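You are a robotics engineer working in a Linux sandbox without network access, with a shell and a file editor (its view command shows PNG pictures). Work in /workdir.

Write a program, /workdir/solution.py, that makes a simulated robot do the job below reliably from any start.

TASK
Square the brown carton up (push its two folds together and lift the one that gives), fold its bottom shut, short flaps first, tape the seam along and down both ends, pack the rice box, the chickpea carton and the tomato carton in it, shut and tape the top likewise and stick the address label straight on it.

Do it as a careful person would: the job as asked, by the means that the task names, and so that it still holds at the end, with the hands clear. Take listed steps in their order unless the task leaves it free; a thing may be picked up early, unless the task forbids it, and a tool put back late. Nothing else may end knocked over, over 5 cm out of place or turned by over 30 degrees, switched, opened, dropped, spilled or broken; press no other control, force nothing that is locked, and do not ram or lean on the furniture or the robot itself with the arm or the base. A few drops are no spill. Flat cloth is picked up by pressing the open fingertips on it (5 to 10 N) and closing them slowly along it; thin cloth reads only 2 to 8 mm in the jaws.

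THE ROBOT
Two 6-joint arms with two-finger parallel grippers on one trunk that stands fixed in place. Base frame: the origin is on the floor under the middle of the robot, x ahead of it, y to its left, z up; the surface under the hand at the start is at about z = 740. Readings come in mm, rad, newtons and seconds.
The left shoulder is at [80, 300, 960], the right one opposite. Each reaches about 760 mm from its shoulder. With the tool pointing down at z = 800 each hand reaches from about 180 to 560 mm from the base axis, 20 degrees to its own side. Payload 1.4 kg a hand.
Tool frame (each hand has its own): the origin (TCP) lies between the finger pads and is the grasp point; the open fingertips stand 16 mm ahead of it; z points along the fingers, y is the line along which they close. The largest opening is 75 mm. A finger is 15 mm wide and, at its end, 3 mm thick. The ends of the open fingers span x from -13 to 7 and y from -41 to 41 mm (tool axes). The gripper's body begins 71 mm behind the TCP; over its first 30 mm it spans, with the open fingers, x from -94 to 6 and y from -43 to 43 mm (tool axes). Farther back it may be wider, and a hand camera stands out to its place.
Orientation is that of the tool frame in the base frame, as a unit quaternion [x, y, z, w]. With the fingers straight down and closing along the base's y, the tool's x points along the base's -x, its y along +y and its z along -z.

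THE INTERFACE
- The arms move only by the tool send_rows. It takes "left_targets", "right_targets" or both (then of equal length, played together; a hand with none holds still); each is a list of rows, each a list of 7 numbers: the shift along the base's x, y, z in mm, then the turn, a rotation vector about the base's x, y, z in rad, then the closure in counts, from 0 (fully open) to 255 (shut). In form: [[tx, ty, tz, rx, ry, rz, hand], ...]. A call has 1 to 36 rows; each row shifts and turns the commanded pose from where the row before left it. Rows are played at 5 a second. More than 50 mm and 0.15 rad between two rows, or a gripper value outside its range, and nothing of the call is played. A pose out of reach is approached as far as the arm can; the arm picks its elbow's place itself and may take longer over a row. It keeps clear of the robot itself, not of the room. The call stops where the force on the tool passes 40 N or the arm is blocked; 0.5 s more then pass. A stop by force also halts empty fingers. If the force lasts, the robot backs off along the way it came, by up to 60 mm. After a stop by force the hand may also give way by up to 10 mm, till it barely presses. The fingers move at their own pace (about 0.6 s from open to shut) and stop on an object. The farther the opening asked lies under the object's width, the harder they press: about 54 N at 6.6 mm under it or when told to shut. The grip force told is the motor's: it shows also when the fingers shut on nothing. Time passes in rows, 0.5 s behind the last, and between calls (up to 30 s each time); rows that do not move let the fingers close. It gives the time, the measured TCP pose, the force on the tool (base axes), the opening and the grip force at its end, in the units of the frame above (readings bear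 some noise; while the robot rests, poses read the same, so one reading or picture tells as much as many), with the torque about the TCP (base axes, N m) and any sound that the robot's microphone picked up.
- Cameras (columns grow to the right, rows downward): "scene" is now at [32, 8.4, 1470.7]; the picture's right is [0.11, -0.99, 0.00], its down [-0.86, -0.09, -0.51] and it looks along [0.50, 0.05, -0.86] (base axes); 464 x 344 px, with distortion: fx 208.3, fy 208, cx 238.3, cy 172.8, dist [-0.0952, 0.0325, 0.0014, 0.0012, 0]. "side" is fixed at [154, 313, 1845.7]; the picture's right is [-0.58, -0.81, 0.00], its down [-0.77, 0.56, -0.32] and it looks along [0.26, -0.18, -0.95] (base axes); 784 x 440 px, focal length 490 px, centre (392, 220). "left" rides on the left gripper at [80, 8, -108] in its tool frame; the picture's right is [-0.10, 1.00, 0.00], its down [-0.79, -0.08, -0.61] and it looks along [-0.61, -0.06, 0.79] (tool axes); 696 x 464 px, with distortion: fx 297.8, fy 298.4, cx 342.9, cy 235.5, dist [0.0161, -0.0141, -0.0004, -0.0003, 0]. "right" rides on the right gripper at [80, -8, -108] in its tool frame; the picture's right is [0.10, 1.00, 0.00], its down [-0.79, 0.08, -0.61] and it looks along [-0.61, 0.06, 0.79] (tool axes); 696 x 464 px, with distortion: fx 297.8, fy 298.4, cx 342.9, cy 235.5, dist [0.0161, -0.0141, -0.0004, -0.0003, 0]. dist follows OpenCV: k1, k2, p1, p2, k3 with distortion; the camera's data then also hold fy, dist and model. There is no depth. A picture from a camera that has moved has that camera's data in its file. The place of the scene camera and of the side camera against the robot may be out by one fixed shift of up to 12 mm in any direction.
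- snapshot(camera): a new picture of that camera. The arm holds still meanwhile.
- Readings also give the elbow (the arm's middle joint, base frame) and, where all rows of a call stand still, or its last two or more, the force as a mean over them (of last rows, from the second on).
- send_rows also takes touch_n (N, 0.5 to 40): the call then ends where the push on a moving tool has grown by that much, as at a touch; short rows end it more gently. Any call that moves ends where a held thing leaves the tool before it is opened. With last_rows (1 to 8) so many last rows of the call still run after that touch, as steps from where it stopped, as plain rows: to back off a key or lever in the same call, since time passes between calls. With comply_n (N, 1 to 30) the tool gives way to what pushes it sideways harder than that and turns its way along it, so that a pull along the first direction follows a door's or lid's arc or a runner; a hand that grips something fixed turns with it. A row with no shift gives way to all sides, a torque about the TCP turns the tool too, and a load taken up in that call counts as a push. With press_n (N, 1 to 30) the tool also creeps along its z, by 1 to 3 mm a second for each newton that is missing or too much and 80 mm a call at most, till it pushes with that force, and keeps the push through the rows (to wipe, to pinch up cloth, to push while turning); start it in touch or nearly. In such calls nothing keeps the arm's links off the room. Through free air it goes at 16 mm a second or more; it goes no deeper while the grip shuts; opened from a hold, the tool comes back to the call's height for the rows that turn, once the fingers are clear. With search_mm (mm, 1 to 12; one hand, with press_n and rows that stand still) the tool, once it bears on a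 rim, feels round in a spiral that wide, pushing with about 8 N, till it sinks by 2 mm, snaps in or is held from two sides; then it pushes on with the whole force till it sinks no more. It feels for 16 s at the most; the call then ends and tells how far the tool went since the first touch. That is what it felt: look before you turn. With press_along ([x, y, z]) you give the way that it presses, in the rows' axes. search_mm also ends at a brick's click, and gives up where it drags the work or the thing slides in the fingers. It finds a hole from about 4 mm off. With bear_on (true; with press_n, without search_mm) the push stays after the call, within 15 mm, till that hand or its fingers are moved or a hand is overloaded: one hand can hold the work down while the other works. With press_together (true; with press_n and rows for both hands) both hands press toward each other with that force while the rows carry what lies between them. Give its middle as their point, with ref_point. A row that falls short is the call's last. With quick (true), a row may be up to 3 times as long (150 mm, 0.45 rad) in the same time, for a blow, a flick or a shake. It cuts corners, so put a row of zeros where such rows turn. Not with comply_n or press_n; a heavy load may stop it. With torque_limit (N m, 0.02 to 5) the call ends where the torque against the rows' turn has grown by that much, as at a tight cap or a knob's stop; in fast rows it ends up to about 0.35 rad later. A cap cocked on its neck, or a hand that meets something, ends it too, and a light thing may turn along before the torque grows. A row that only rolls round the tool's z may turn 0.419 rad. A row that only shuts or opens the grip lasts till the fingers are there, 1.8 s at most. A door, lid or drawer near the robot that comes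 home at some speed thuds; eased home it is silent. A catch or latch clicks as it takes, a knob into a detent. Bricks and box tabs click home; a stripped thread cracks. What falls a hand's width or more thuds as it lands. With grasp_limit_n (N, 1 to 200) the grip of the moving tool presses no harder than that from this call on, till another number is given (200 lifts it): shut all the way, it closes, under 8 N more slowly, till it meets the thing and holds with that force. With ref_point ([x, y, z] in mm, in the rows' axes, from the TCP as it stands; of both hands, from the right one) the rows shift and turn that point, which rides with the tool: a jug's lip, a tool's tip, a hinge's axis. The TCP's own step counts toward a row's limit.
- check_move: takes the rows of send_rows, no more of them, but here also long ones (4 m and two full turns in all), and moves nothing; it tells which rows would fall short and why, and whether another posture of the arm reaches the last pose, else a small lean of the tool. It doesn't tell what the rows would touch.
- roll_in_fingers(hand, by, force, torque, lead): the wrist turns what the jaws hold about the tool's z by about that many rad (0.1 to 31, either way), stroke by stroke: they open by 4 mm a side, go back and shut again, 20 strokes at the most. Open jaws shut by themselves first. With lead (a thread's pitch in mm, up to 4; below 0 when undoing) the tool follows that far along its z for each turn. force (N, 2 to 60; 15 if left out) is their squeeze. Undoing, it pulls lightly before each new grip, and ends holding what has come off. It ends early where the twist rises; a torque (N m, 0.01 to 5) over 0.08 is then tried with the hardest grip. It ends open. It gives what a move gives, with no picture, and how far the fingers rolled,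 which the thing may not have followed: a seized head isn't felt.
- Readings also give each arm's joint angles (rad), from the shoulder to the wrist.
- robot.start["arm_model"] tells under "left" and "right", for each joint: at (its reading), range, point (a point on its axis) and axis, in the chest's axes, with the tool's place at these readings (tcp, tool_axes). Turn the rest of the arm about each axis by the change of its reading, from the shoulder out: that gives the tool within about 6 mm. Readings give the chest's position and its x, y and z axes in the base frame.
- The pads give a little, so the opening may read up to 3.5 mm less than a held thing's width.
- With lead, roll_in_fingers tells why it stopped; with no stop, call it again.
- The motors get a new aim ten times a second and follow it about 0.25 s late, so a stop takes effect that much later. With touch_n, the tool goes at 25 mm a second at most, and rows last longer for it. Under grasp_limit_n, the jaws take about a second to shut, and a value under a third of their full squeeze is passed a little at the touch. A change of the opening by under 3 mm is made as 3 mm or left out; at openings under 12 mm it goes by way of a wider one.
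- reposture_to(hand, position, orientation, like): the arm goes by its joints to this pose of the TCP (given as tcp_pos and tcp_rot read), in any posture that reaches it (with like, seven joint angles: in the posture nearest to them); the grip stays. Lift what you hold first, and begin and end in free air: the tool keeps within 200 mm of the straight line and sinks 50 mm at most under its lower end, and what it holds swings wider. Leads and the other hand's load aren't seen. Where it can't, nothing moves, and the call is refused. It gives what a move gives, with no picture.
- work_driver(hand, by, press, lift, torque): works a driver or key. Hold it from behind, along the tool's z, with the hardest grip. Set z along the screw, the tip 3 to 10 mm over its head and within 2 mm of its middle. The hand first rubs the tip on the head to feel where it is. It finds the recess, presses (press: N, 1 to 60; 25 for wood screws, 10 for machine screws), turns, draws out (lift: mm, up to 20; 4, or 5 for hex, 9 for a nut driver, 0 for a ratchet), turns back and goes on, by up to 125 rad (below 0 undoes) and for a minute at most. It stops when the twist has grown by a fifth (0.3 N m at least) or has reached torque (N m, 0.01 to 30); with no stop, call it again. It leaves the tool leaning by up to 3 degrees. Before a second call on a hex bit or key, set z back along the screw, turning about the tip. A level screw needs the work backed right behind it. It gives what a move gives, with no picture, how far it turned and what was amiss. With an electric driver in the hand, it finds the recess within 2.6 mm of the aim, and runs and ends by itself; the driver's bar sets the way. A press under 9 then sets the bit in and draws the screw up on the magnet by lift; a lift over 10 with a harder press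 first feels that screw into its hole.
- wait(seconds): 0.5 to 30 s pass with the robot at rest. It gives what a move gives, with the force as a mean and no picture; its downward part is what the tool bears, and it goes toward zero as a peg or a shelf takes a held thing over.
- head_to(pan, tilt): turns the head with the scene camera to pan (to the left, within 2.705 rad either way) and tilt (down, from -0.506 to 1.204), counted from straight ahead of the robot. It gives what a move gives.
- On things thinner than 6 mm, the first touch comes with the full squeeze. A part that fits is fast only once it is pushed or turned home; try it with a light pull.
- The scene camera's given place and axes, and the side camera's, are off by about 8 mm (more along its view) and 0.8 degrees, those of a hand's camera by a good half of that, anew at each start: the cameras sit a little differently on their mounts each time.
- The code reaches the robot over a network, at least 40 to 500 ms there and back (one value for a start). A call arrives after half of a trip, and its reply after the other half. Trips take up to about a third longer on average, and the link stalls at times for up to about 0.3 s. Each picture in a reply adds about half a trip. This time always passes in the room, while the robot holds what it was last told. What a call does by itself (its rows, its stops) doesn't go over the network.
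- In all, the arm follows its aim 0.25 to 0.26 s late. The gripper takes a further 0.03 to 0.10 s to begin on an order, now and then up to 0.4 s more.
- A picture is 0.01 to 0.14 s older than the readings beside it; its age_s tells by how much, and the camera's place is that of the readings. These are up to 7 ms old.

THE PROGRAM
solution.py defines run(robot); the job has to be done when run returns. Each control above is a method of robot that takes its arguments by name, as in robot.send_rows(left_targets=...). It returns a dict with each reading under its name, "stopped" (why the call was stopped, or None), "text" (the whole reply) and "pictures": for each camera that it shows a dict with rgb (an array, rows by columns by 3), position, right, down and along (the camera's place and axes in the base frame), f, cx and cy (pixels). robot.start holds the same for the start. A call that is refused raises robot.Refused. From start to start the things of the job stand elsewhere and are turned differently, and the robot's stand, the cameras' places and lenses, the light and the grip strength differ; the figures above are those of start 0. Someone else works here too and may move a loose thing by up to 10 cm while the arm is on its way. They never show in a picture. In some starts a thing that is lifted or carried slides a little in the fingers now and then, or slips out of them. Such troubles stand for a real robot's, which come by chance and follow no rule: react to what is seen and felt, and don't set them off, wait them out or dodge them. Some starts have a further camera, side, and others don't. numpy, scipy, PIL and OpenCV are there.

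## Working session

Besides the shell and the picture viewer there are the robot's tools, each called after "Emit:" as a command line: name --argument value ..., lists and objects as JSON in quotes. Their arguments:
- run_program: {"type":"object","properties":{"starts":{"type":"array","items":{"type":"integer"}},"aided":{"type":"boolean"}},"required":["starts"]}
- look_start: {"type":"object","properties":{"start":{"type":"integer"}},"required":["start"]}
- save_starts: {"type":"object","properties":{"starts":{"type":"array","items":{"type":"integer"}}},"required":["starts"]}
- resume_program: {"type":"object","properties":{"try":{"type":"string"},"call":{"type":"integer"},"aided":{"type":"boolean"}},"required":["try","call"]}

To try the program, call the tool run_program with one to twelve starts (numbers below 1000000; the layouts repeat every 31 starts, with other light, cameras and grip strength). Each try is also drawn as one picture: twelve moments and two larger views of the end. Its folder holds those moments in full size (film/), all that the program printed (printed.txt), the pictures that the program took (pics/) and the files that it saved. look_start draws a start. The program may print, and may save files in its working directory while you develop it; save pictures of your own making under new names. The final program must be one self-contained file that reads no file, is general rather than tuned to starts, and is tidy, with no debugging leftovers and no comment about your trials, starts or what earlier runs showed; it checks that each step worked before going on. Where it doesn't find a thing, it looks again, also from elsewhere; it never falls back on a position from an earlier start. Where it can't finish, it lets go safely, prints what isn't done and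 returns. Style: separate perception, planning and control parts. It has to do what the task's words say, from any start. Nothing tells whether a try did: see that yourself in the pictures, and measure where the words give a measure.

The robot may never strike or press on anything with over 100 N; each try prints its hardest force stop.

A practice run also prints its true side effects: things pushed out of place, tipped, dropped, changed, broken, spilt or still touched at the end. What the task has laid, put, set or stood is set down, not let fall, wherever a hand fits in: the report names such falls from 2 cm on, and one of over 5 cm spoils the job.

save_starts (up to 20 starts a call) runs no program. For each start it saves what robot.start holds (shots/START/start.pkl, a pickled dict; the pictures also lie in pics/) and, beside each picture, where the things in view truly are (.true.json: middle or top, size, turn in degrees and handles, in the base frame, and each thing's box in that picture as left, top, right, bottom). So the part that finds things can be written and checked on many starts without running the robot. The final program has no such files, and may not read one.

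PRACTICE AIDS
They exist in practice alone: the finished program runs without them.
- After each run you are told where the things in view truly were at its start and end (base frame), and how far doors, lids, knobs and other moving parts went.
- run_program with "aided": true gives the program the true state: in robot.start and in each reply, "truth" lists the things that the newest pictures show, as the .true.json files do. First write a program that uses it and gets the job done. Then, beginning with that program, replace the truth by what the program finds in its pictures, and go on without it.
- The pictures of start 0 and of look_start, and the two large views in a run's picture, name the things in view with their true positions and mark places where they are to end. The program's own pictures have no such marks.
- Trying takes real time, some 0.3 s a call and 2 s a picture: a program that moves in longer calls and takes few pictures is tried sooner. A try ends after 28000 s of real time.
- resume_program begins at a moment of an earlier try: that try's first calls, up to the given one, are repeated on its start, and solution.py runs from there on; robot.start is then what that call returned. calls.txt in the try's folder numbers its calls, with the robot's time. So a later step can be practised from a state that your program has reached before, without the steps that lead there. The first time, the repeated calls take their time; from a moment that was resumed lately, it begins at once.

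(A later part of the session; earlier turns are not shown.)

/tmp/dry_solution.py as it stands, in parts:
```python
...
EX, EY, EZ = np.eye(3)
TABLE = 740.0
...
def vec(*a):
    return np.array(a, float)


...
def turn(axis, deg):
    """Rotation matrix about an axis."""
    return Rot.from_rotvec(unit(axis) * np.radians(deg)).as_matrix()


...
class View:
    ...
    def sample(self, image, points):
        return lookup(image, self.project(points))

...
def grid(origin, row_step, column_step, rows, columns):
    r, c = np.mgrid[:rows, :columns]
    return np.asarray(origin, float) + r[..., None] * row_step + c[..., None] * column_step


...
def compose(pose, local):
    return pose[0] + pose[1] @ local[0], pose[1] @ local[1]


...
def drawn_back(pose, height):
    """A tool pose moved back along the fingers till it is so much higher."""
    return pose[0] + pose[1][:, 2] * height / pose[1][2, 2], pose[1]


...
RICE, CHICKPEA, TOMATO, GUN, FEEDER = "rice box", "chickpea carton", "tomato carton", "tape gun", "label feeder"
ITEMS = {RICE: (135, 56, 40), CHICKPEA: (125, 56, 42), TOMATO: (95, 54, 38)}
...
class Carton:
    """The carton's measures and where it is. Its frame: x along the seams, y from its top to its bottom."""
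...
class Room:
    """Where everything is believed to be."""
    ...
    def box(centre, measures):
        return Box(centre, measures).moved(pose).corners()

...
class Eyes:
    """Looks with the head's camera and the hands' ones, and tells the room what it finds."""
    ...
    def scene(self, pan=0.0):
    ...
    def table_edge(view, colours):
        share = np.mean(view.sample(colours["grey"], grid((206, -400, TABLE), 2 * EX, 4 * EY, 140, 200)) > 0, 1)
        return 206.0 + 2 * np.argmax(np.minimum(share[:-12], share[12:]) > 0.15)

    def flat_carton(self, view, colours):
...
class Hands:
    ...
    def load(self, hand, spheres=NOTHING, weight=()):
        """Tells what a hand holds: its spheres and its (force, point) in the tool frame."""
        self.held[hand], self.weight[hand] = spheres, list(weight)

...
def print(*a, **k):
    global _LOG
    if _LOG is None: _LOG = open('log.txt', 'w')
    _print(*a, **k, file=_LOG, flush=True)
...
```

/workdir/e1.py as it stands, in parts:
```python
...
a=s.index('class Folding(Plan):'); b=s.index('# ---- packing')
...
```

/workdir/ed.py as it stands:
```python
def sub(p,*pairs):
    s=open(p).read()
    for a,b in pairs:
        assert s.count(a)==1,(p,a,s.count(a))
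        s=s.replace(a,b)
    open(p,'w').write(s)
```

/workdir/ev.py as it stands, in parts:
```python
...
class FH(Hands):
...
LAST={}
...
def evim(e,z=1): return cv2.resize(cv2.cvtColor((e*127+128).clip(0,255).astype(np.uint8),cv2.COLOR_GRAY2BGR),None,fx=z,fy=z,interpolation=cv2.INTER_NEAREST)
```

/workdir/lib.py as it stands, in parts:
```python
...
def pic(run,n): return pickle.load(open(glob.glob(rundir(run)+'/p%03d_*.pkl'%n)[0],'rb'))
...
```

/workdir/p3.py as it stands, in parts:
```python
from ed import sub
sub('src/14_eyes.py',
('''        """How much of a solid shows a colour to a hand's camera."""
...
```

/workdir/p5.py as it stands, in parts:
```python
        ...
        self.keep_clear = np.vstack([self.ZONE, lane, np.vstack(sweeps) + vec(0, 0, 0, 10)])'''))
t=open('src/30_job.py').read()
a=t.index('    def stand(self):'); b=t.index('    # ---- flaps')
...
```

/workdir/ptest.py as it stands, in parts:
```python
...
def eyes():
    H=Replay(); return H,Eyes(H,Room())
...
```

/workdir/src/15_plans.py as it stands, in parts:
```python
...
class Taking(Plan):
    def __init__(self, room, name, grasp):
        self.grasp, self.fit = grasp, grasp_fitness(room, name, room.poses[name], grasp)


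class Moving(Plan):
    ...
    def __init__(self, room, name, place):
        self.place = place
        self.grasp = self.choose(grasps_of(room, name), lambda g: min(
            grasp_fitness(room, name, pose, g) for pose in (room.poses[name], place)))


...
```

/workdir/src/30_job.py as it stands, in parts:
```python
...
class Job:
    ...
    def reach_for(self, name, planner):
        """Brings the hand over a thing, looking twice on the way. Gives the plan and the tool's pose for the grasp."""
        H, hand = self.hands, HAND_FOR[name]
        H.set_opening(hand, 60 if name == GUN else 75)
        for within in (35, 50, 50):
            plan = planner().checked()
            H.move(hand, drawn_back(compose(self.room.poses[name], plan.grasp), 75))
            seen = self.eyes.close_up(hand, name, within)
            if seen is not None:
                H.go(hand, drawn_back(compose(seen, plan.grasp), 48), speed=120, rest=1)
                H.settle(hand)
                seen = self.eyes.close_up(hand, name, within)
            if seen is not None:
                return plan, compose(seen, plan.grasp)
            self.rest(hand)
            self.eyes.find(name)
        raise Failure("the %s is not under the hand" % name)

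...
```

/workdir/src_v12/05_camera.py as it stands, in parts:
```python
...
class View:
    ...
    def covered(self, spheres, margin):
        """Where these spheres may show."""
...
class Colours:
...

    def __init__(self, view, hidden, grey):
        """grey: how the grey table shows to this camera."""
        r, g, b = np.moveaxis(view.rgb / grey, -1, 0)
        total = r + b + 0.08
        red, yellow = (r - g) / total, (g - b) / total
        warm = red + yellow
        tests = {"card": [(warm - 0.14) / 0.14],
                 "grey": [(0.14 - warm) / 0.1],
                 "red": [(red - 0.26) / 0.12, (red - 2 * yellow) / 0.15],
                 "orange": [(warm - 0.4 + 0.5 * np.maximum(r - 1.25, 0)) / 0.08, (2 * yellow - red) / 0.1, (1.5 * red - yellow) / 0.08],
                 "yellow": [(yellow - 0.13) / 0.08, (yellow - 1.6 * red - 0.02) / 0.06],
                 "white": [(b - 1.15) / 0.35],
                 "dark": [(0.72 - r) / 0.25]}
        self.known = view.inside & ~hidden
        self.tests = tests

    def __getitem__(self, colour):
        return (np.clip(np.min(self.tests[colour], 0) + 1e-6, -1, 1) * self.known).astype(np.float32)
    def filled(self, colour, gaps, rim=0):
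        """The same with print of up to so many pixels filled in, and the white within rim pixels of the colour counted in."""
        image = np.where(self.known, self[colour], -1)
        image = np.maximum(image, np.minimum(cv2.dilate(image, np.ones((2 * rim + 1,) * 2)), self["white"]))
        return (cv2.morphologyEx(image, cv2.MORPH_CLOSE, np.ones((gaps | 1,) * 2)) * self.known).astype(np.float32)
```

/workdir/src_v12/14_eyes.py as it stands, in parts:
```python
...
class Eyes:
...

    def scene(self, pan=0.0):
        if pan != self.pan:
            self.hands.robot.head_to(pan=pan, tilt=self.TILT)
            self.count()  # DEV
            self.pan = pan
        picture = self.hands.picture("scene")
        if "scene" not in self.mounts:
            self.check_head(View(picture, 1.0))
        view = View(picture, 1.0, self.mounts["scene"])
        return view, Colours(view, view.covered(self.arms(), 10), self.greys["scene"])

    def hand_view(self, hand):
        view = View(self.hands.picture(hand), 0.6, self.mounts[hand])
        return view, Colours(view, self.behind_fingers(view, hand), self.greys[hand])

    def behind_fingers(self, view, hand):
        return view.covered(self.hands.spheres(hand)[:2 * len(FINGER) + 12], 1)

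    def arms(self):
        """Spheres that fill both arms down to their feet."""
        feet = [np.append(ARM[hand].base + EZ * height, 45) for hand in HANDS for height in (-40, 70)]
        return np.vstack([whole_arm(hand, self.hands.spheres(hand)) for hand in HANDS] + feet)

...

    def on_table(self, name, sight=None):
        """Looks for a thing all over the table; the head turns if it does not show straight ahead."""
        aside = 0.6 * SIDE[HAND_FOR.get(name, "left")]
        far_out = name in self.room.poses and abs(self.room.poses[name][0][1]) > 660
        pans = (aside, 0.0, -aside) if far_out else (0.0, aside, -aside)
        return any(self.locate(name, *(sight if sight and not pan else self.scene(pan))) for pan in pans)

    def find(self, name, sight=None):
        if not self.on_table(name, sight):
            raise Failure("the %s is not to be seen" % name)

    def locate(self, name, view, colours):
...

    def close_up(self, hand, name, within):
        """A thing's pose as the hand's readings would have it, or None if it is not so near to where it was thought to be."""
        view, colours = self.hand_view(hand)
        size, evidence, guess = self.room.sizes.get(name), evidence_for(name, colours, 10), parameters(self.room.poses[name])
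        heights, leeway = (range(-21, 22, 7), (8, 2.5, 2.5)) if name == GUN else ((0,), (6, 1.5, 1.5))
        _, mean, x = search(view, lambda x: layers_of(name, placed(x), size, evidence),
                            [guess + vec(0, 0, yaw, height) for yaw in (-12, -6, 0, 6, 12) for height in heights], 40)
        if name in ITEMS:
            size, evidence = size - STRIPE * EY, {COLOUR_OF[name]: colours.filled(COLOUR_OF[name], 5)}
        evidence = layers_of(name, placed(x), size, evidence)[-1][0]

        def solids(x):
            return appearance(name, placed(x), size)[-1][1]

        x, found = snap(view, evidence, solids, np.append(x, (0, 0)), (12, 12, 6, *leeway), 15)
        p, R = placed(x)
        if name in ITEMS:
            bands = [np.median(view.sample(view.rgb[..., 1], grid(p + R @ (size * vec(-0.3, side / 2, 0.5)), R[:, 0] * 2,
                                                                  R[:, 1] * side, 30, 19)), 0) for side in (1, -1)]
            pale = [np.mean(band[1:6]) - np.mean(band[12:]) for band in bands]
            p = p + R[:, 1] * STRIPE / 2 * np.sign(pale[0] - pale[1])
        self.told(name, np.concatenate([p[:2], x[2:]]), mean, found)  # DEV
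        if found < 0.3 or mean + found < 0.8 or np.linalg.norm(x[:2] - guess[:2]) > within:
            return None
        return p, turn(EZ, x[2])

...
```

View /workdir/v/a.png

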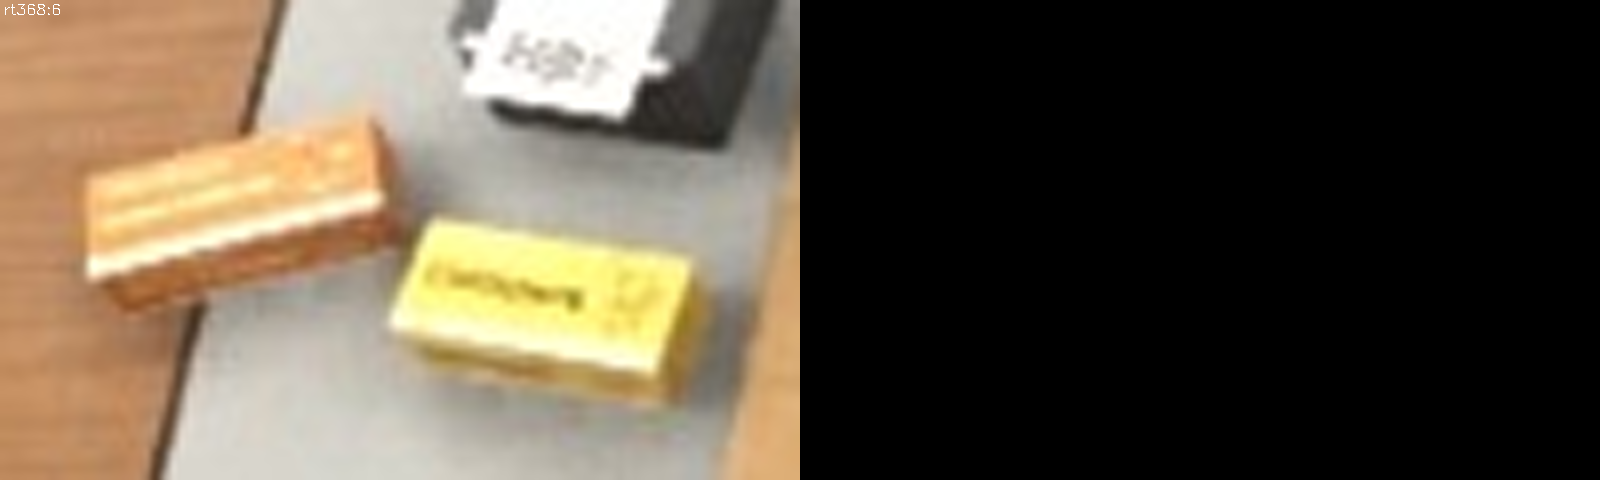

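```bash
cd /workdir && cat > t_rice.py <<'E'
exec(open('/workdir/ev.py').read())
import os,json,io,contextlib
data=[];seen=set()
for f in sorted(glob.glob('runs/*/p006_scene.pkl'))[::-1]:
    run=f.split('/')[1]; s=int(run.split('start')[1])
    if s in seen: continue
    try: d=pic(run,6)
    except Exception as e: continue
    room=Room(); E=Eyes(FH(d,room),room); E.pan=0.0
    try:
        with contextlib.redirect_stdout(io.StringIO()):
            view,col=E.scene()
            room.edge=E.table_edge(view,col); room.carton=E.flat_carton(view,col)
    except Exception as e: print(run,'fail',e); continue
    seen.add(s); data.append((run,d,E.mounts,E.greys,room.edge,room.carton))
print(len(data)); print(data[0][1].keys())
pickle.dump([(r,m,g,e,dict(vars(c))) for r,d,m,g,e,c in data],open('first.pkl','wb'))
print(data[0][1].get('truth') and data[0][1]['truth'][:2])
E
time python3 t_rice.py
```

```text
86
dict_keys(['pic', 'truth', 'tag', 'room', 'held', 'read'])Traceback (most recent call last):
  File "/workdir/t_rice.py", line 18, in <module>
    print(data[0][1].get('truth') and data[0][1]['truth'][:2])
                                      ~~~~~~~~~~~~~~~~~~~^^^^
KeyError: slice(None, 2, None)

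real	0m11.408s
user	0m11.443s
sys	0m0.223s
```

```bash
cd /workdir && cat src/12_things.py src/40_run.py; sed -n 1,133p src/00_base.py | grep -n -E "^[A-Z_, ]+ =|^def |^class " | cut -c1-200
```

```text
# ---------------------------------------------------------------- planning: the things of the job

RICE, CHICKPEA, TOMATO, GUN, FEEDER = "rice box", "chickpea carton", "tomato carton", "tape gun", "label feeder"
ITEMS = {RICE: (135, 56, 40), CHICKPEA: (125, 56, 42), TOMATO: (95, 54, 38)}
HAND_FOR = {RICE: "left", CHICKPEA: "left", TOMATO: "right", GUN: "right"}

# The gun's frame, as it lies: x to its nose, z up, the origin in the middle of its outline.
GUN_PARTS = [Box((-89, -17, 0), (128, 26, 36)), Box((36, 7.5, 0), (104, 104, 58)), Box((112, -30, 0), (82, 62, 58))]
GUN_HEIGHT, GUN_WEIGHT, GUN_MASS_CENTRE = 29.0, 4.4, vec(20, 0, 0)
ROLLER, ROLLER_RADIUS = vec(141.5, -50.5, 0), 12.0

# The feeder in the frame of the label that lies on it: y away from the label's free end.
LABEL = (76.0, 114.0)
FEEDER_HEIGHT = 75.0
FEEDER_PARTS = [Box((0, 26, -37.5), (120, 118, 75)), Box((0, 0, 0), LABEL + (3,))]


class Carton:
    """The carton's measures and where it is. Its frame: x along the seams, y from its top to its bottom."""
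    LENGTH, WIDTH, BOARD, FLAP = 240.0, 170.0, 3.5, 85.0
    SHORT_HINGE, LONG_HINGE, END = 47.0, 50.5, 123.5

    SPREAD, CREASED, BENT, FOLDED = -48.0, 92.0, 40.0, 50.0  # the angles to which flaps spring back

    def __init__(self, xy, psi, tip=0, flat=False, shut=0, short=0.0, long=(0.0, 0.0), skew=0.0):
        """psi: heading of its x. tip: 0, 180 or 360 on a side, 90 bottom up, 270 upright. shut: how many ends are taped.
        short, long: how far the upper flaps are folded in, of the long ones the near one first.
        skew: how far the end walls are out of square, as they can be till a flap is folded."""
        self.psi, self.tip, self.flat, self.shut, self.short, self.long = psi, tip, flat, shut, short, long
        self.limp = not (flat or shut or short)
        self.skew = skew * self.limp
        self.folded, self.open = min(long) > 0, (tip, shut) in ((90, 0), (270, 1))
        self.left = turn(EZ, psi)[:, 0]
        self.ahead = np.cross(self.left, EZ)
        self.axes = turn(EZ, psi) @ turn(EX, tip)
        flaps = [self.BOARD / 2 if shut > k else 68.0 if self.folded and shut == k else self.FLAP for k in (0, 1)]
        bottom, top = self.LONG_HINGE + vec(*flaps)
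        if flat:
            self.local = Box((-self.WIDTH / 2, 0, 0), (self.LENGTH + self.WIDTH, bottom + top, 14))
        else:
            self.local = Box((0, (bottom - top) / 2, 0),
                             (self.LENGTH + 2 * self.BOARD, bottom + top, self.WIDTH + 2 * self.BOARD))
        self.centre = vec(xy[0], xy[1], TABLE - np.min(self.local.corners() @ self.axes[2]))
        self.pose = self.centre, self.axes
        self.box = self.local.moved(self.pose)
        self.rim = self.centre[2] + self.LONG_HINGE + self.BOARD / 2  # the upper face when it stands shut

    def but(self, **changes):
        return Carton(**{**dict(xy=self.centre, psi=self.psi, tip=self.tip, flat=self.flat, shut=self.shut,
                                short=self.short, long=self.long, skew=self.skew), **changes})

    def taped(self):
        return self.but(shut=1 if self.tip == 90 else 2, short=0.0, long=(0.0, 0.0))

    def untaped(self):
        return self.but(shut=0 if self.tip == 90 else 1, short=self.CREASED, long=(self.FOLDED,) * 2)

    def other_ways_up(self):
        return [self.but(tip=tip) for tip in ((90, 180, 270, 360) if self.shut else (0, 90)) if tip != self.tip]

    def with_long_flap(self, away, angle):
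        return self.but(long=(self.long[0], angle) if away > 0 else (angle, self.long[1]))

    def distance(self, other):
        """How far a corner lies at most from that of the carton in another place."""
        return np.linalg.norm(self.box.corners() - other.box.corners(), axis=1).max()

    def point(self, left, ahead, height):
        """A point by its offsets from the carton's middle and its height in the base frame."""
        return self.centre * vec(1, 1, 0) + self.left * left + self.ahead * ahead + EZ * height

    def offsets(self, point):
        """How far a point lies to the left of the middle of the upper face, ahead of it and over it."""
        d = point - self.point(0, 0, self.rim)
        return vec(d @ self.left, d @ self.ahead, d[2])

    def parts(self):
        overhang = Box(self.box.centre - self.left * self.overhang(self.WIDTH), 2 * self.box.half, self.box.axes)
        return [self.box] + [overhang] * (self.tip == 0) + [self.short_flap(side, self.short) for side in (1, -1) if self.short < 0]

    def overhang(self, height):
        """How far it leans out to the right at a height, while it lies on its side."""
        return max(height * np.sin(np.radians(self.skew)), 0.0) * (self.tip == 0)

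    def solids(self):
        """The corners of its convex parts."""
        if self.flat:
            return [Box(self.point(-self.WIDTH / 2, 0, TABLE + 4), (2 * self.local.half[0] + 3, 2 * self.local.half[1], 8), self.psi).corners()]
        if self.open and not self.limp:
            flaps = [self.short_flap(side, self.short) for side in (1, -1)] + list(map(self.long_flap, (-1, 1), self.long))
            return [part.corners() for part in [self.body()] + flaps]
        corners = self.local.corners()
        corners = corners + (corners[:, 2:] + self.local.half[2] * (self.tip == 0)) * (turn(EY, -self.skew) @ EZ - EZ)
        return [corners @ self.axes.T + self.centre]

    def body(self):
        """All of the standing carton that is below its upper flaps."""
        height = self.rim - TABLE
        return Box(self.point(0, 0, TABLE + height / 2), 2 * self.local.half * vec(1, 0, 0) + vec(0, self.WIDTH + 7, height), self.psi)

    def inside(self):
        return Box(self.point(0, 0, TABLE + 30), (self.LENGTH, self.WIDTH, 50), self.psi)

    def on_long_flap(self, away, angle, along, out):
        """A point of the upper far (away = 1) or near (away = -1) long flap when that is folded in by the angle."""
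        up = EZ * np.cos(np.radians(angle)) - self.ahead * away * np.sin(np.radians(angle))
        return self.point(along, away * self.WIDTH / 2, self.rim - self.BOARD / 2) + up * out

    def on_short_flap(self, side, angle, across, out):
        """A point of the upper left (side = 1) or right (side = -1) short flap when that is folded in by the angle."""
        up = EZ * np.cos(np.radians(angle)) - self.left * side * np.sin(np.radians(angle))
        return self.point(side * self.LENGTH / 2, across, self.rim - 1.5 * self.BOARD) + up * out

    def short_flap(self, side, angle):
        return Box(self.on_short_flap(side, angle, 0, self.FLAP / 2), (self.BOARD, self.WIDTH, self.FLAP),
                   turn(self.ahead, side * angle) @ turn(EZ, self.psi))

    def shell(self):
        """The walls and the flaps of the open carton."""
        height = 2 * self.LONG_HINGE
        return [part for k in (1, -1) for part in (
            Box(self.point(0, k * (self.WIDTH + self.BOARD) / 2, self.centre[2] + self.FLAP / 2),
                (self.LENGTH, self.BOARD, height + self.FLAP), self.psi),
            Box(self.point(k * (self.LENGTH + self.BOARD) / 2, 0, self.centre[2]), (self.BOARD, self.WIDTH, height), self.psi),
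            self.short_flap(k, self.short))]

    def long_flap(self, away, angle):
        return Box(self.on_long_flap(away, angle, 0, self.FLAP / 2), (self.LENGTH, self.BOARD, self.FLAP),
                   turn(self.left, -away * angle) @ turn(EZ, self.psi))


class Room:
    """Where everything is believed to be."""
    FIXED = [Box((800, 0, TABLE - 100), (1200, 2400, 200)), Box((0, 0, 850), (320, 830, 84)),
             Box((0, 0, 1200), (70, 70, 700)), Box((60, 300, 930), (110, 110, 130)), Box((60, -300, 930), (110, 110, 130))]

    def __init__(self):
        self.poses = {}
        self.sizes = dict(ITEMS)  # length, width and height as each item lies
        self.carton = None
        self.edge = 250.0  # the table's front

    def imagined(self, carton, *without):
        """The room as it would be with that carton and without the named things."""
        room = copy.copy(self)
        room.carton, room.poses = carton, {name: pose for name, pose in self.poses.items() if name not in without}
        return room

    @property
    def carton_in_way(self):
        return self.carton is not None and not self.carton.flat

    def parts(self, name):
        return {GUN: GUN_PARTS, FEEDER: FEEDER_PARTS}.get(name) or [Box((0, 0, 0), self.sizes[name])]

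    def boxes(self, *without):
        """The obstacles but for the named ones."""
        found = [part.moved(pose) for name, pose in self.poses.items() if name not in without for part in self.parts(name)]
        if "carton" not in without:
            found += self.carton.parts() if self.carton else [Box((600, 0, TABLE), (800, 1600, 160))]
        back = Box((self.edge + 600, -50, TABLE + 200), (400, 560, 400))
        return found + [back] + self.FIXED[("table" in without):]

    def lay_on_side(self, name):
        length, width, height = self.sizes[name]
        self.sizes[name], self.poses[name] = (length, height, width), raised(self.poses[name], (width - height) / 2)

    def spheres(self, name, pose):
        return np.vstack([part.moved(pose).spheres() for part in self.parts(name)])


def run(robot):
    job = Job(robot)
    steps = job.steps()
    for k, (_, step) in enumerate(steps):
        try:
            job.persist(step)
        except Exception as failure:
            print("Not done: %s (%s)." % ("; ".join(name for name, _ in steps[k:]), failure))
            break
    for what, step in (("clear the hands", job.let_go), ("put the tape gun back", job.return_gun)):
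        try:
            job.persist(step)
        except Exception as failure:
            print("Not done: %s (%s)." % (what, failure))
10:HANDS = ("left", "right")
11:SIDE = {"left": 1.0, "right": -1.0}
12:EX, EY, EZ = np.eye(3)
13:TABLE = 740.0
14:TIP = np.array([1.0, 0.0, 16.0])  # the fingertips in the tool frame
17:class Failure(Exception):
21:class Dropped(Failure):
25:def vec(*a):
29:def unit(v):
34:def turn(axis, deg):
39:def frame(z, y):
46:def frame_zx(z, x):
51:def rotvec(R):
55:def pose_of(x):
60:def wrap(deg, period=360.0):
64:class ArmModel:
66:    RANGE = np.array([[-2.583, 2.583], [-1.536, 2.059], [0.035, 3.054],
68:    UPPER, FORE, BEND = 264.0, float(np.hypot(245.0, 60.0)), float(np.arctan2(60.0, 245.0))
69:    SPRING = np.array([330.0, 330.0, 330.0, 13.5, 13.3, 9.5])  # N m per rad
```

```bash
cd /workdir && cat > t_rice2.py <<'E'
exec(open('/workdir/ev.py').read())
F=pickle.load(open('first.pkl','rb'))
rows=[]
for run,m,g,edge,c in F:
    d=pic(run,6); t=d['truth']
    if not t or RICE not in t: continue
    room=Room(); E=Eyes(FH(d,room),room); E.pan=0.0; E.mounts,E.greys=m,g
    view,col=E.scene()
    tr=t[RICE]
    if not rows: print(tr)
    p=np.array(tr['middle'] if isinstance(tr,dict) else tr[0],float); yaw=tr.get('turn',tr.get('turn_deg',0)) if isinstance(tr,dict) else tr[1]
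    R=turn(EZ,yaw)
    pts=grid(p+R@vec(-50,-14,20),R[:,0]*2,R[:,1]*2,51,15)
    top=np.median(view.sample(view.rgb,pts).reshape(-1,3),0)
    wood=np.median(view.sample(view.rgb,grid((420,760,TABLE),EX*4,EY*4,20,20)).reshape(-1,3),0)
    wood2=np.median(view.sample(view.rgb,grid((420,-840,TABLE),EX*4,EY*4,20,20)).reshape(-1,3),0)
    cc=Carton(c['centre'],c['psi'],flat=True)
    card=np.median(view.sample(view.rgb,grid(cc.box.centre-vec(40,40,0),EX*4,EY*4,20,20)).reshape(-1,3),0)
    def f(x):
        r,gg,b=x/g['scene']; tot=r+b+0.08; red,yel=(r-gg)/tot,(gg-b)/tot
        return r,red,yel,red+yel,red+yel-0.4+0.5*max(r-1.25,0)
    rows.append((f(top)[-1],run,g['scene'],top,f(top),f(wood),f(wood2),f(card)))
rows.sort(key=lambda r:-r[2][0])
np.set_printoptions(precision=2,suppress=True,linewidth=200)
for r in rows[:14]+rows[14::6]: print(r[1][4:],r[2].round(),r[3].round(),np.array(r[4]),np.array(r[5])[[0,3,4]],np.array(r[6])[[0,3,4]],np.array(r[7])[[0,3,4]])
E
python3 t_rice2.py
```

```text
{'name': 'rice box', 'centre': [429.0, 337.0, 760.0], 'size': [135.0, 56.0, 40.0], 'yaw': 175.0, 'tilt': 0, 'foot_top_z': [740.0, 780.0]}Traceback (most recent call last):
  File "/workdir/t_rice2.py", line 11, in <module>
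    p=np.array(tr['middle'] if isinstance(tr,dict) else tr[0],float); yaw=tr.get('turn',tr.get('turn_deg',0)) if isinstance(tr,dict) else tr[1]
               ~~^^^^^^^^^^
KeyError: 'middle'
```

```bash
cd /workdir && sed -i "s/p=np.array(tr\['middle'\].*/p=np.array(tr['centre']); yaw=tr['yaw']/" t_rice2.py && python3 t_rice2.py
```

```text
{'name': 'rice box', 'centre': [429.0, 337.0, 760.0], 'size': [135.0, 56.0, 40.0], 'yaw': 175.0, 'tilt': 0, 'foot_top_z': [740.0, 780.0]}
start237 [185. 162. 138.] [250. 151.  58.] [1.35 0.23 0.28 0.5  0.15] [ 0.93  0.34 -0.06] [ 1.38  0.29 -0.05] [ 1.11  0.28 -0.12]
start368 [175. 170. 159.] [249. 203. 134.] [ 1.42  0.1   0.15  0.25 -0.07] [ 1.14  0.29 -0.11] [ 1.22  0.32 -0.08] [ 1.19  0.27 -0.13]
start160 [174. 171. 159.] [246. 155.  70.] [1.41 0.26 0.24 0.5  0.18] [ 0.91  0.32 -0.08] [ 1.3   0.32 -0.06] [ 1.09  0.28 -0.12]
start111 [172. 162. 148.] [232. 144.  68.] [1.35 0.24 0.23 0.47 0.12] [ 0.   0.  -0.4] [ 1.26  0.34 -0.06] [ 1.07  0.28 -0.12]
start98 [172. 169. 152.] [250. 161.  75.] [1.45 0.25 0.23 0.47 0.18] [ 0.   0.  -0.4] [ 1.02  0.35 -0.05] [ 1.04  0.29 -0.11]
start13 [160. 156. 141.] [246. 166.  75.] [1.54 0.22 0.25 0.47 0.21] [ 1.05  0.31 -0.09] [ 1.35  0.32 -0.04] [ 1.18  0.26 -0.14]
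start222 [160. 170. 161.] [235. 164.  77.] [1.47 0.25 0.24 0.49 0.2 ] [ 0.99  0.32 -0.08] [ 1.29  0.31 -0.06] [ 1.1   0.28 -0.12]
start333 [158. 150. 133.] [244. 149.  64.] [1.54 0.26 0.25 0.51 0.25] [ 1.05  0.33 -0.07] [ 1.33  0.32 -0.04] [ 1.12  0.28 -0.12]
start255 [157. 149. 136.] [227. 133.  57.] [1.45 0.29 0.24 0.53 0.23] [ 0.87  0.34 -0.06] [1.51 0.31 0.04] [ 1.13  0.28 -0.12]
start204 [156. 153. 135.] [228. 139.  60.] [1.46 0.28 0.23 0.51 0.22] [ 1.02  0.34 -0.06] [ 1.22  0.33 -0.07] [ 1.06  0.28 -0.12]
start205 [154. 140. 119.] [244. 140.  57.] [1.59 0.27 0.24 0.52 0.29] [ 0.93  0.29 -0.11] [ 1.27  0.33 -0.06] [ 1.14  0.28 -0.12]
start124 [153. 138. 120.] [226. 130.  55.] [1.47 0.26 0.24 0.5  0.22] [ 0.98  0.33 -0.07] [ 1.09  0.29 -0.11] [ 1.08  0.29 -0.11]
start331 [153. 144. 126.] [236. 144.  64.] [1.54 0.25 0.23 0.48 0.23] [ 0.97  0.33 -0.07] [ 1.4   0.3  -0.02] [ 1.16  0.27 -0.13]
start216 [152. 149. 137.] [236. 145.  62.] [1.56 0.28 0.25 0.53 0.28] [ 1.08  0.3  -0.1 ] [ 1.27  0.32 -0.07] [ 1.09  0.28 -0.12]
start393 [151. 150. 139.] [236. 150.  69.] [1.56 0.26 0.24 0.5  0.26] [ 1.02  0.31 -0.09] [ 1.41  0.31 -0.01] [ 1.15  0.27 -0.13]
start200 [149. 139. 120.] [232. 139.  59.] [1.56 0.26 0.24 0.5  0.26] [ 1.05  0.29 -0.11] [ 1.34  0.32 -0.04] [ 1.21  0.26 -0.14]
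start377 [147. 141. 125.] [226. 131.  51.] [1.54 0.3  0.26 0.56 0.31] [ 0.99  0.33 -0.07] [ 1.28  0.33 -0.05] [ 1.08  0.29 -0.11]
start227 [143. 135. 121.] [222. 133.  57.] [1.55 0.27 0.24 0.51 0.26] [ 1.    0.31 -0.09] [ 1.34  0.31 -0.04] [ 1.08  0.29 -0.11]
start314 [142. 144. 134.] [226. 141.  61.] [1.59 0.29 0.24 0.53 0.3 ] [ 1.   0.3 -0.1] [ 1.33  0.3  -0.05] [ 1.15  0.27 -0.13]
start312 [138. 130. 113.] [228. 135.  55.] [1.65 0.27 0.25 0.53 0.33] [ 1.05  0.31 -0.09] [ 1.36  0.32 -0.03] [ 1.18  0.27 -0.13]
start157 [133. 121. 102.] [220. 128.  53.] [1.65 0.27 0.24 0.51 0.31] [ 1.06  0.3  -0.1 ] [ 1.13  0.29 -0.11] [ 1.2   0.26 -0.14]
start233 [130. 128. 117.] [212. 129.  56.] [1.63 0.29 0.24 0.53 0.32] [ 1.02  0.32 -0.08] [ 1.4   0.32 -0.  ] [ 1.17  0.27 -0.13]
start261 [128. 122. 108.] [211. 123.  46.] [1.65 0.3  0.27 0.57 0.37] [ 1.03  0.33 -0.07] [ 1.32  0.32 -0.05] [ 1.18  0.28 -0.12]
start218 [124. 118. 106.] [192. 111.  45.] [1.55 0.3  0.25 0.55 0.3 ] [ 1.    0.32 -0.08] [1.45 0.32 0.02] [ 1.14  0.28 -0.12]
start231 [121. 117. 102.] [192. 117.  51.] [1.59 0.27 0.23 0.5  0.27] [ 0.98  0.31 -0.09] [1.44 0.32 0.01] [ 1.16  0.28 -0.12]
start2 [116. 117. 108.] [188. 119.  56.] [1.61 0.27 0.22 0.49 0.27] [ 0.99  0.33 -0.07] [ 1.4   0.32 -0.01] [ 1.17  0.28 -0.12]
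```

```bash
cd /workdir && cp -r src src_v13 && python3 - <<'E'
exec(open('ed.py').read())
sub('src/05_camera.py',
('''                 "white": [(b - 1.15) / 0.35],
''','''                 "white": [(b - 1.15) / 0.35],
                 "sheen": [(np.maximum(r - 1.3, view.rgb[..., 0] / 150 - 1.58)) / 0.06, (warm - 0.06) / 0.08],
'''),
('''        self.tests = tests

''','''        self.tests, self.sheen = tests, 0

    def glossy(self, sheen):
        """The same for a glossy thing, whose top may be washed out within so many pixels of its colour."""
        colours = copy.copy(self)
        colours.sheen = sheen
        return colours

'''),
('''        image = np.maximum(image, np.minimum(cv2.dilate(image, np.ones((2 * rim + 1,) * 2)), self["white"]))
''','''        for pale, within in (("sheen", self.sheen), ("white", rim)):
            image = np.maximum(image, np.minimum(cv2.dilate(image, np.ones((2 * within + 1,) * 2)), self[pale]))
'''))
sub('src/14_eyes.py',
('''        return any(self.locate(name, *(sight if sight and not pan else self.scene(pan))) for pan in pans)
''','''        for pan in pans:
            view, colours = sight if sight and not pan else self.scene(pan)
            if self.locate(name, view, colours) or name in ITEMS and self.locate(name, view, colours.glossy(12)):
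                return True
        return False
'''),
('''        view, colours = self.hand_view(hand)
        size, evidence, guess = self.room.sizes''','''        view, colours = self.hand_view(hand)
        return self.fit_thing(name, view, colours, within) or self.fit_thing(name, view, colours.glossy(60), within)

    def fit_thing(self, name, view, colours, within):
        size, evidence, guess = self.room.sizes'''))
E
cat lib.py | head -20
cat > t_rice3.py <<'E'
exec(open('/workdir/ev.py').read())
import io,contextlib
F=pickle.load(open('first.pkl','rb'))
np.set_printoptions(precision=2,suppress=True,linewidth=200)
for run,m,g,edge,c in F:
    if not any(k in run for k in ('368','237','160','t111','t98')): continue
    d=pic(run,6); t=d['truth']
    room=Room(); E=Eyes(FH(d,room),room); E.pan=0.0; E.mounts,E.greys=m,g
    room.edge=edge; room.carton=Carton(c['centre'],c['psi'],flat=True)
    view,col=E.scene()
    E.locate(GUN,view,col); E.locate(FEEDER,view,col)
    for name in ITEMS:
        for cc in (col,col.glossy(12)):
            ok=E.locate(name,view,cc)
            print(run,name,cc.sheen,ok,(LAST['x'][:2]-t[name]['centre'][:2]) if name in t else None,np.array(LAST['a']))
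    if '368' in run: cv2.imwrite('v/a.png',np.vstack([evim(col.filled('orange',2,2),2)[100:500],evim(col.glossy(12).filled('orange',2,2),2)[100:500]]))
E
python3 t_rice3.py
```

```text
import glob,pickle,json,sys,os
for f in sorted(glob.glob('/workdir/src/*.py')): exec(compile(open(f).read(),f,'exec'))
from tools_mont import mont
np.set_printoptions(precision=1,suppress=True,linewidth=200)
def start(i): return pickle.load(open(f'/workdir/shots/{i}/start.pkl','rb'))
def truth(i):
    T={}
    for f in glob.glob(f'/workdir/shots/{i}/pics/*.true.json'):
        for t in json.load(open(f))['things']: T[t['name']]=t
    return T
def rundir(run): return sorted(glob.glob('/workdir/runs/*'))[-1] if run=='last' else glob.glob('/workdir/runs/%s*'%run)[0]
def pic(run,n): return pickle.load(open(glob.glob(rundir(run)+'/p%03d_*.pkl'%n)[0],'rb'))
def plots(series,cols=3,w=330,h=230,out='/workdir/v/a.png'):
    """series: list of (title, [(x,y),...])"""
    rows=(len(series)+cols-1)//cols; im=np.full((rows*h,cols*w,3),255,np.uint8)
    C=[(200,0,0),(0,0,220),(0,150,0),(0,140,220),(150,0,150),(0,0,0)]
    for k,(t,xs) in enumerate(series):
        X=np.concatenate([x for x,y in xs]);Y=np.concatenate([y for x,y in xs]); x0,x1,y0,y1=X.min(),X.max()+1e-9,Y.min(),Y.max()+1e-9
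        ox,oy=(k%cols)*w,(k//cols)*h
        P=lambda x,y:(int(ox+10+(x-x0)/(x1-x0)*(w-20)),int(oy+h-10-(y-y0)/(y1-y0)*(h-35)))
101_start368 rice box 0 False [  81.55 -163.38] [ 0.65 -0.16]
101_start368 rice box 12 True [10.91 -0.56] [0.62 0.32]
101_start368 chickpea carton 0 True [3.73 1.3 ] [0.74 0.61]
101_start368 chickpea carton 12 True [4.98 0.93] [0.77 0.66]
101_start368 tomato carton 0 True [4.09 2.64] [0.75 0.42]
101_start368 tomato carton 12 True [4.96 1.72] [0.76 0.58]
088_start237 rice box 0 True [ 2.78 -0.83] [0.56 0.15]
088_start237 rice box 12 True [2.1  1.72] [0.66 0.38]
088_start237 chickpea carton 0 True [2.77 0.2 ] [0.85 0.74]
088_start237 chickpea carton 12 True [2.63 0.18] [0.84 0.75]
088_start237 tomato carton 0 True [0.21 0.19] [0.85 0.65]
088_start237 tomato carton 12 True [ 34.02 -63.29] [0.63 0.86]
075_start160 rice box 0 True [7.15 5.5 ] [0.76 0.57]
075_start160 rice box 12 True [7.91 5.21] [0.77 0.61]
075_start160 chickpea carton 0 True [5.32 0.96] [0.88 0.82]
075_start160 chickpea carton 12 True [5.29 1.06] [0.88 0.84]
075_start160 tomato carton 0 True [ 3.9  -7.96] [0.84 0.62]
075_start160 tomato carton 12 True [ 71.67 -58.23] [0.64 0.65]
056_start98 rice box 0 True [ -3.25 -11.25] [0.75 0.5 ]
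056_start98 rice box 12 True [ -1.8  -11.04] [0.78 0.58]
056_start98 chickpea carton 0 True [-1.94 -9.52] [0.87 0.73]
056_start98 chickpea carton 12 True [-1.64 -9.11] [0.87 0.76]
056_start98 tomato carton 0 True [-5.86  0.1 ] [0.79 0.54]
056_start98 tomato carton 12 True [-3.86  2.15] [0.82 0.56]
056_start111 rice box 0 True [-0.57 -7.72] [0.73 0.46]
056_start111 rice box 12 True [ 0.21 -7.88] [0.75 0.52]
056_start111 chickpea carton 0 True [-1.47 -5.24] [0.81 0.63]
056_start111 chickpea carton 12 True [-1.1  -5.36] [0.82 0.66]
056_start111 tomato carton 0 True [-4.58  0.79] [0.74 0.41]
056_start111 tomato carton 12 True [-2.61 -1.36] [0.69 0.57]
```

View /workdir/v/a.png

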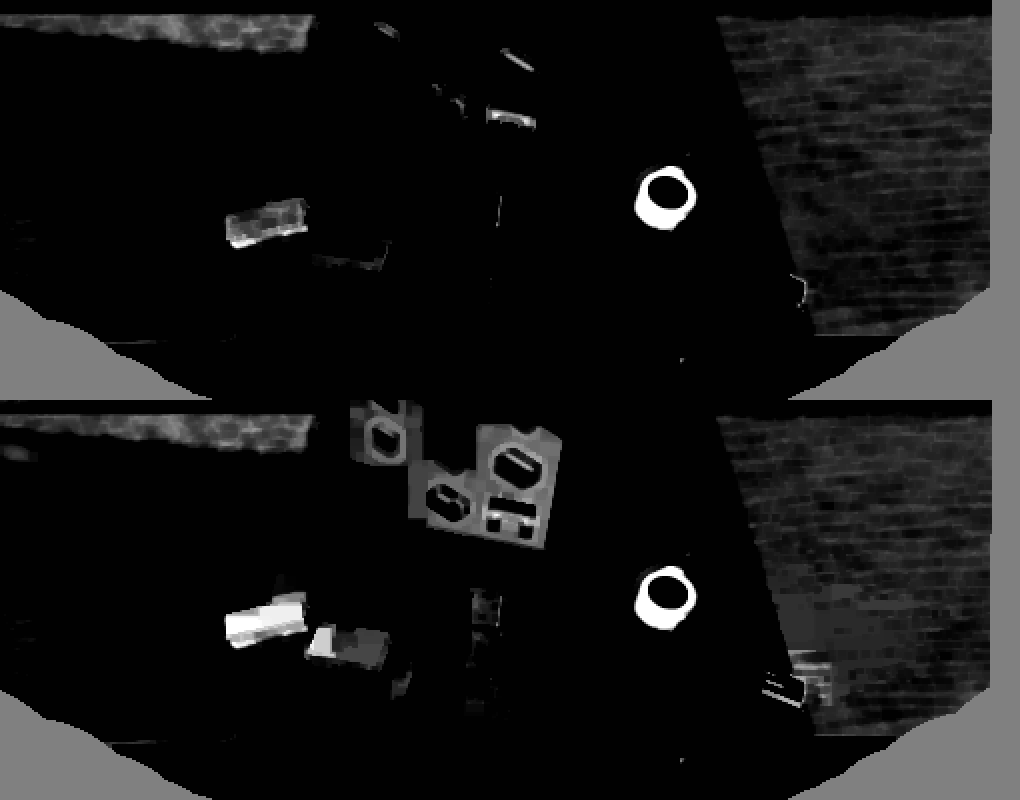

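```bash
cd /workdir && cp src_v13/14_eyes.py src/14_eyes.py && cp src_v13/05_camera.py src/05_camera.py && python3 - <<'E'
exec(open('ed.py').read())
sub('src/05_camera.py',
('''    def __init__(self, view, hidden, grey):
        """grey: how the grey table shows to this camera."""
''','''    def __init__(self, view, hidden, grey, sheen=0):
        """grey: how the grey table shows to this camera. sheen: within how many pixels of a colour glare counts for it."""
'''),
('''                 "white": [(b - 1.15) / 0.35],
''','''                 "white": [(b - 1.15) / 0.35],
                 "glare": [np.maximum(r - 1.3, view.rgb[..., 0] / 150 - 1.58) / 0.06, (warm - 0.06) / 0.08],
'''),
('''        self.tests = tests
''','''        self.tests, self.sheen = tests, sheen
'''),
('''        image = np.maximum(image, np.minimum(cv2.dilate(image, np.ones((2 * rim + 1,) * 2)), self["white"]))
''','''        for pale, within in (("glare", self.sheen), ("white", rim)):
            image = np.maximum(image, np.minimum(cv2.dilate(image, np.ones((2 * within + 1,) * 2)), self[pale]))
'''))
sub('src/14_eyes.py',
('def scene(self, pan=0.0):','def scene(self, pan=0.0, sheen=0):'),
('view.covered(self.arms(), 10), self.greys["scene"])','view.covered(self.arms(), 10), self.greys["scene"], sheen)'),
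('def hand_view(self, hand):','def hand_view(self, hand, sheen=0):'),
('self.behind_fingers(view, hand), self.greys[hand])','self.behind_fingers(view, hand), self.greys[hand], sheen)'),
('def on_table(self, name, sight=None):','def on_table(self, name, sight=None, sheen=0):'),
('else self.scene(pan))) for pan in pans)','else self.scene(pan, sheen))) for pan in pans)'),
('''        if not self.on_table(name, sight):
''','''        if not (self.on_table(name, sight) or name in ITEMS and self.on_table(name, sheen=12)):
'''),
('def close_up(self, hand, name, within):','def close_up(self, hand, name, within, sheen):'),
('''        view, colours = self.hand_view(hand)
        size, evidence, guess = self.room.sizes''','''        view, colours = self.hand_view(hand, sheen * (name in ITEMS))
        size, evidence, guess = self.room.sizes'''))
sub('src/30_job.py',
('for within in (35, 50, 50):','for within, sheen in ((35, 0), (50, 0), (50, 60)):'),
('''drawn_back(compose(self.room.poses[name], plan.grasp), 75))
            seen = self.eyes.close_up(hand, name, within)''','''drawn_back(compose(self.room.poses[name], plan.grasp), 75))
            seen = self.eyes.close_up(hand, name, within, sheen)'''),
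('''                seen = self.eyes.close_up(hand, name, within)
''','''                seen = self.eyes.close_up(hand, name, within, sheen)
'''))
E
grep -n "def " dev.py | cut -c1-160; sed -n 1,175p src/15_plans.py
```

```text
9:def print(*a, **k):
13:def _trace(s, part):
24:def _seen(s, camera, reply):
36:def _tilt(s, part):
44:def _short(t):
54:def true_carton(T, c):
72:def angles(T):
76:def _count(s): DEV['n'] += 1
77:def _told(s, name, x, *a):
81:def _told_carton(s, c, x, score, mean, found):
83:def _report(s, kind, result):
92:def _told_roller(s, carton, place, contrast):
95:def _peek(s):
102:    def __init__(s, H, room): s.H, s.room, s.mounts, s.labelled = H, room, {}, False
103:    def check_hand(s, hand): pass
104:    def survey(s):
110:    def find(s, n): pass
111:    def on_table(s, n): return True
112:    def label_close_up(s, g): s.H.robot.width = 0; return g
113:    def close_up(s, hand, n, within):
116:    def share(s, hand, colour, solid): return 0.2
117:    def find_carton(s, *states):
120:    def carton_moved(s): return False
121:    def find_roller(s, *a): return None
122:    def taped_share(s): return 1.0
123:    def find_label(s):
126:    def peek(s): pass
127:def true_roller(H, c, T):
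132:def roller(strip, plan):
135:def room_state(room):
137:def load_room(room, st):
142:def mark(J, k, label=''):
146:def resume(robot, run, call):
153:def steps(J, first=0, last=99, tries=3):
157:def run(robot):


# ---------------------------------------------------------------- planning: grasps, places and paths

def fitness(hand, poses, opening, boxes, held=NOTHING):
    """1 for poses well within reach and clear of the boxes, 0 or less for those that are not."""
    margin = reach(hand, poses) / 0.2
    if margin <= 0:
        return margin
    return min(1.0, margin, clearance(spheres_at(hand, poses, opening, held), boxes) / 25)


class Plan:
    """fit: the lowest score among the choices made; the plan can be played if that is above zero.
    A plan for the carton has paths for both hands, which begin in free air with the fingers at its opening."""
    fit, opening = 1.0, 0.0

    def choose(self, candidates, score):
        top, choice = max(((score(c), c) for c in candidates), key=lambda pair: pair[0])
        self.fit = min(self.fit, top)
        return choice

    def checked(self):
        print('    plan', type(self).__name__, round(self.fit, 2))  # DEV
        if self.fit <= 0:
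            raise Failure("no way found for " + type(self).__name__.lower())
        return self


def fittest(plans, enough=0.7):
    """The first plan that fits well, or else the best."""
    tried = []
    for plan in plans:
        if plan.fit >= enough:
            return plan
        tried.append(plan)
    return max(tried, key=lambda plan: plan.fit)


def between(start, goal, k):
    """The carton on its way from one place to another."""
    return start.but(xy=start.centre + (goal.centre - start.centre) * k, psi=start.psi + (goal.psi - start.psi) * k)


def leaning(hand, point, lean):
    """A tool orientation that points down, leaning away from the arm's shoulder."""
    return turn(EZ, heading(point - ARM[hand].base)) @ turn(EY, -lean) @ frame(-EZ, EY)


def along_seam(hand, carton, tilt, lean):
    """A tool that comes from its own end of the carton, tilted from upright, with the camera outward."""
    outward = carton.left * SIDE[hand]
    return turn(carton.left, -lean) @ frame_zx(-EZ - outward * np.tan(np.radians(tilt)), outward)


def pressed(pose, force):
    """A waypoint at which the fingertips push down."""
    return pose[0], pose[1], [(-EZ * force, TIP)]


# ---- things in one hand

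def grasp_from_above(point, lean, yaw=0):
    """A tool pose in a lying thing's frame that closes across the thing's y; with no yaw the camera is towards -x."""
    return np.array(point, float), turn(EZ, yaw) @ turn(EY, -lean) @ frame(-EZ, EY)


TAPING_GRASP = grasp_from_above((-45, -17, -5), 0, 180)


def grasps_of(room, name):
    if name == GUN:
        return [grasp_from_above((-80, -17, -3), lean) for lean in (10, 20, 30, 0)] + [TAPING_GRASP]
    return [grasp_from_above((0, 0, room.sizes[name][2] / 2 - 12), lean, yaw) for lean in (5, 15, 25, 35) for yaw in (0, 180)]


def grasp_fitness(room, name, pose, grasp):
    tool = compose(pose, grasp)
    others = room.boxes(name, "table") if room.carton_in_way else room.boxes(name, "table", "carton")
    return fitness(HAND_FOR[name], [tool, raised(tool, 60), drawn_back(tool, 60)], 75, others)


def best_fitness(room, name, pose, grasps):
    return max(grasp_fitness(room, name, pose, grasp) for grasp in grasps)


class Taking(Plan):
    def __init__(self, room, name, grasp):
        self.grasp, self.fit = grasp, grasp_fitness(room, name, room.poses[name], grasp)


class Moving(Plan):
    """A grasp that serves both where a thing is and where it is to go."""

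    def __init__(self, room, name, place):
        self.place = place
        self.grasp = self.choose(grasps_of(room, name), lambda g: min(
            grasp_fitness(room, name, pose, g) for pose in (room.poses[name], place)))


def working_grasps(room, name):
    """The grasps by which a thing can do its part."""
    if name == GUN:
        return [TAPING_GRASP]
    upright = room.imagined(Carton((450, 0), 90, tip=270, shut=1, short=Carton.SPREAD))
    options = list(Packing.options(upright, name))
    enough = min(0.65, max(option[0] for option in options) - 0.1)
    return [option[1] for option in options if option[0] > enough]


def behind_resting_arm(box):
    x, y, _ = box.corners().T
    return np.any(x < np.abs(y) / 2 - 60)


class Parking(Plan):
    """The move to the nearest place that is clear of some spheres and where a working grasp is easy, or for now any."""

    def __init__(self, room, name, working, keep_clear, for_now=False):
        taking = best_fitness(room, name, room.poses[name], grasps_of(room, name))
        wishes = [(0.7, working, 25), (0.3, working, 25)]
        wishes += [(0.3, grasps_of(room, name), 25), (0.15, grasps_of(room, name), 14)] * for_now
        self.fit = 0.0
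        for least, wanted, gap in wishes if taking > 0.05 else ():
            for place in self.places(room, name, least, wanted, keep_clear, gap):
                move = Moving(room, name, place)
                if move.fit > min(least, taking) / 2:
                    self.place, self.grasp, self.fit = place, move.grasp, move.fit
                    return

    @staticmethod
    def places(room, name, least, wanted, keep_clear, gap):
        now, hand, others = room.poses[name], HAND_FOR[name], room.boxes(name, "table")
        places = [(vec(x, SIDE[hand] * y, now[0][2]), turn(EZ, yaw))
                  for x in range(280, 660, 20) for y in range(240, 740, 20) for yaw in range(-180, 180, 15)]
        for place in sorted(places, key=lambda p: np.linalg.norm(p[0] - now[0]) + 30 * np.linalg.norm(p[1] - now[1])):
            parts = [part.moved(place) for part in room.parts(name)]
            if parts[len(parts) // 2].corners()[:, 0].min() < room.edge + 10 or any(map(behind_resting_arm, parts)):
                continue
            grasps = [g for g in wanted if reach(hand, [compose(place, g)]) > 0.2 * least]
            if grasps and clearance(keep_clear, parts) >= gap and clearance(room.spheres(name, place), others) >= gap + 10 \
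                    and best_fitness(room, name, place, grasps) > least:
                yield place


class Fetching(Plan):
    """Fingertips pressed on top of a thing slide it to where it can be grasped, by a wanted grasp if that can be."""
    PUSH, PULL = 12.0, 7.0

    def __init__(self, room, name, wanted):
        hand, (p, R), part = HAND_FOR[name], room.poses[name], room.parts(name)[name == GUN]
        top, others = p + R @ (part.centre + EZ * part.half[2]), room.boxes(name, "table")
        lying = room.spheres(name, (p, R))

        def worth(shift):
            gap = clearance(lying + np.append(shift, 0) * vec(0.4, 0.7, 1)[:, None, None], others)
            if gap < min(10, clearance(lying, others)) or top[0] + shift[0] < min(top[0] - 1, room.edge + 90):
                return -1.0
            return min(0.7, gap / 60 + 0.3, max(best_fitness(room, name, (p + shift, R), wanted), best_fitness(
                room, name, (p + shift, R), grasps_of(room, name)) / 2)) - np.linalg.norm(shift) / 2000

        def path(choice):
            tool = leaning(hand, top, choice[0]) @ turn(EZ, choice[1])
            return [tool_at(tool, top + shift * k) for k in (0, 0.2, 0.6, 1.1)]

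        shift = self.choose([turn(EZ, a) @ EX * d for a in range(90, 271, 15) for d in range(60, 320, 30)], worth)
        self.pull = unit(shift) * self.PULL - EZ * self.PUSH
        self.path = path(self.choose(itertools.product(range(0, 60, 5), (-90, 0, 90)), lambda c: min(0.6, fitness(
            hand, path(c) + [raised(path(c)[0], 50)], 0, others)) - c[0] / 300 + abs(c[1]) / 9000))


# ---- opening the carton

class Dragging(Plan):
    """Two fingertips pressed on the flat carton slide it over the table; it stays behind them a little."""
```

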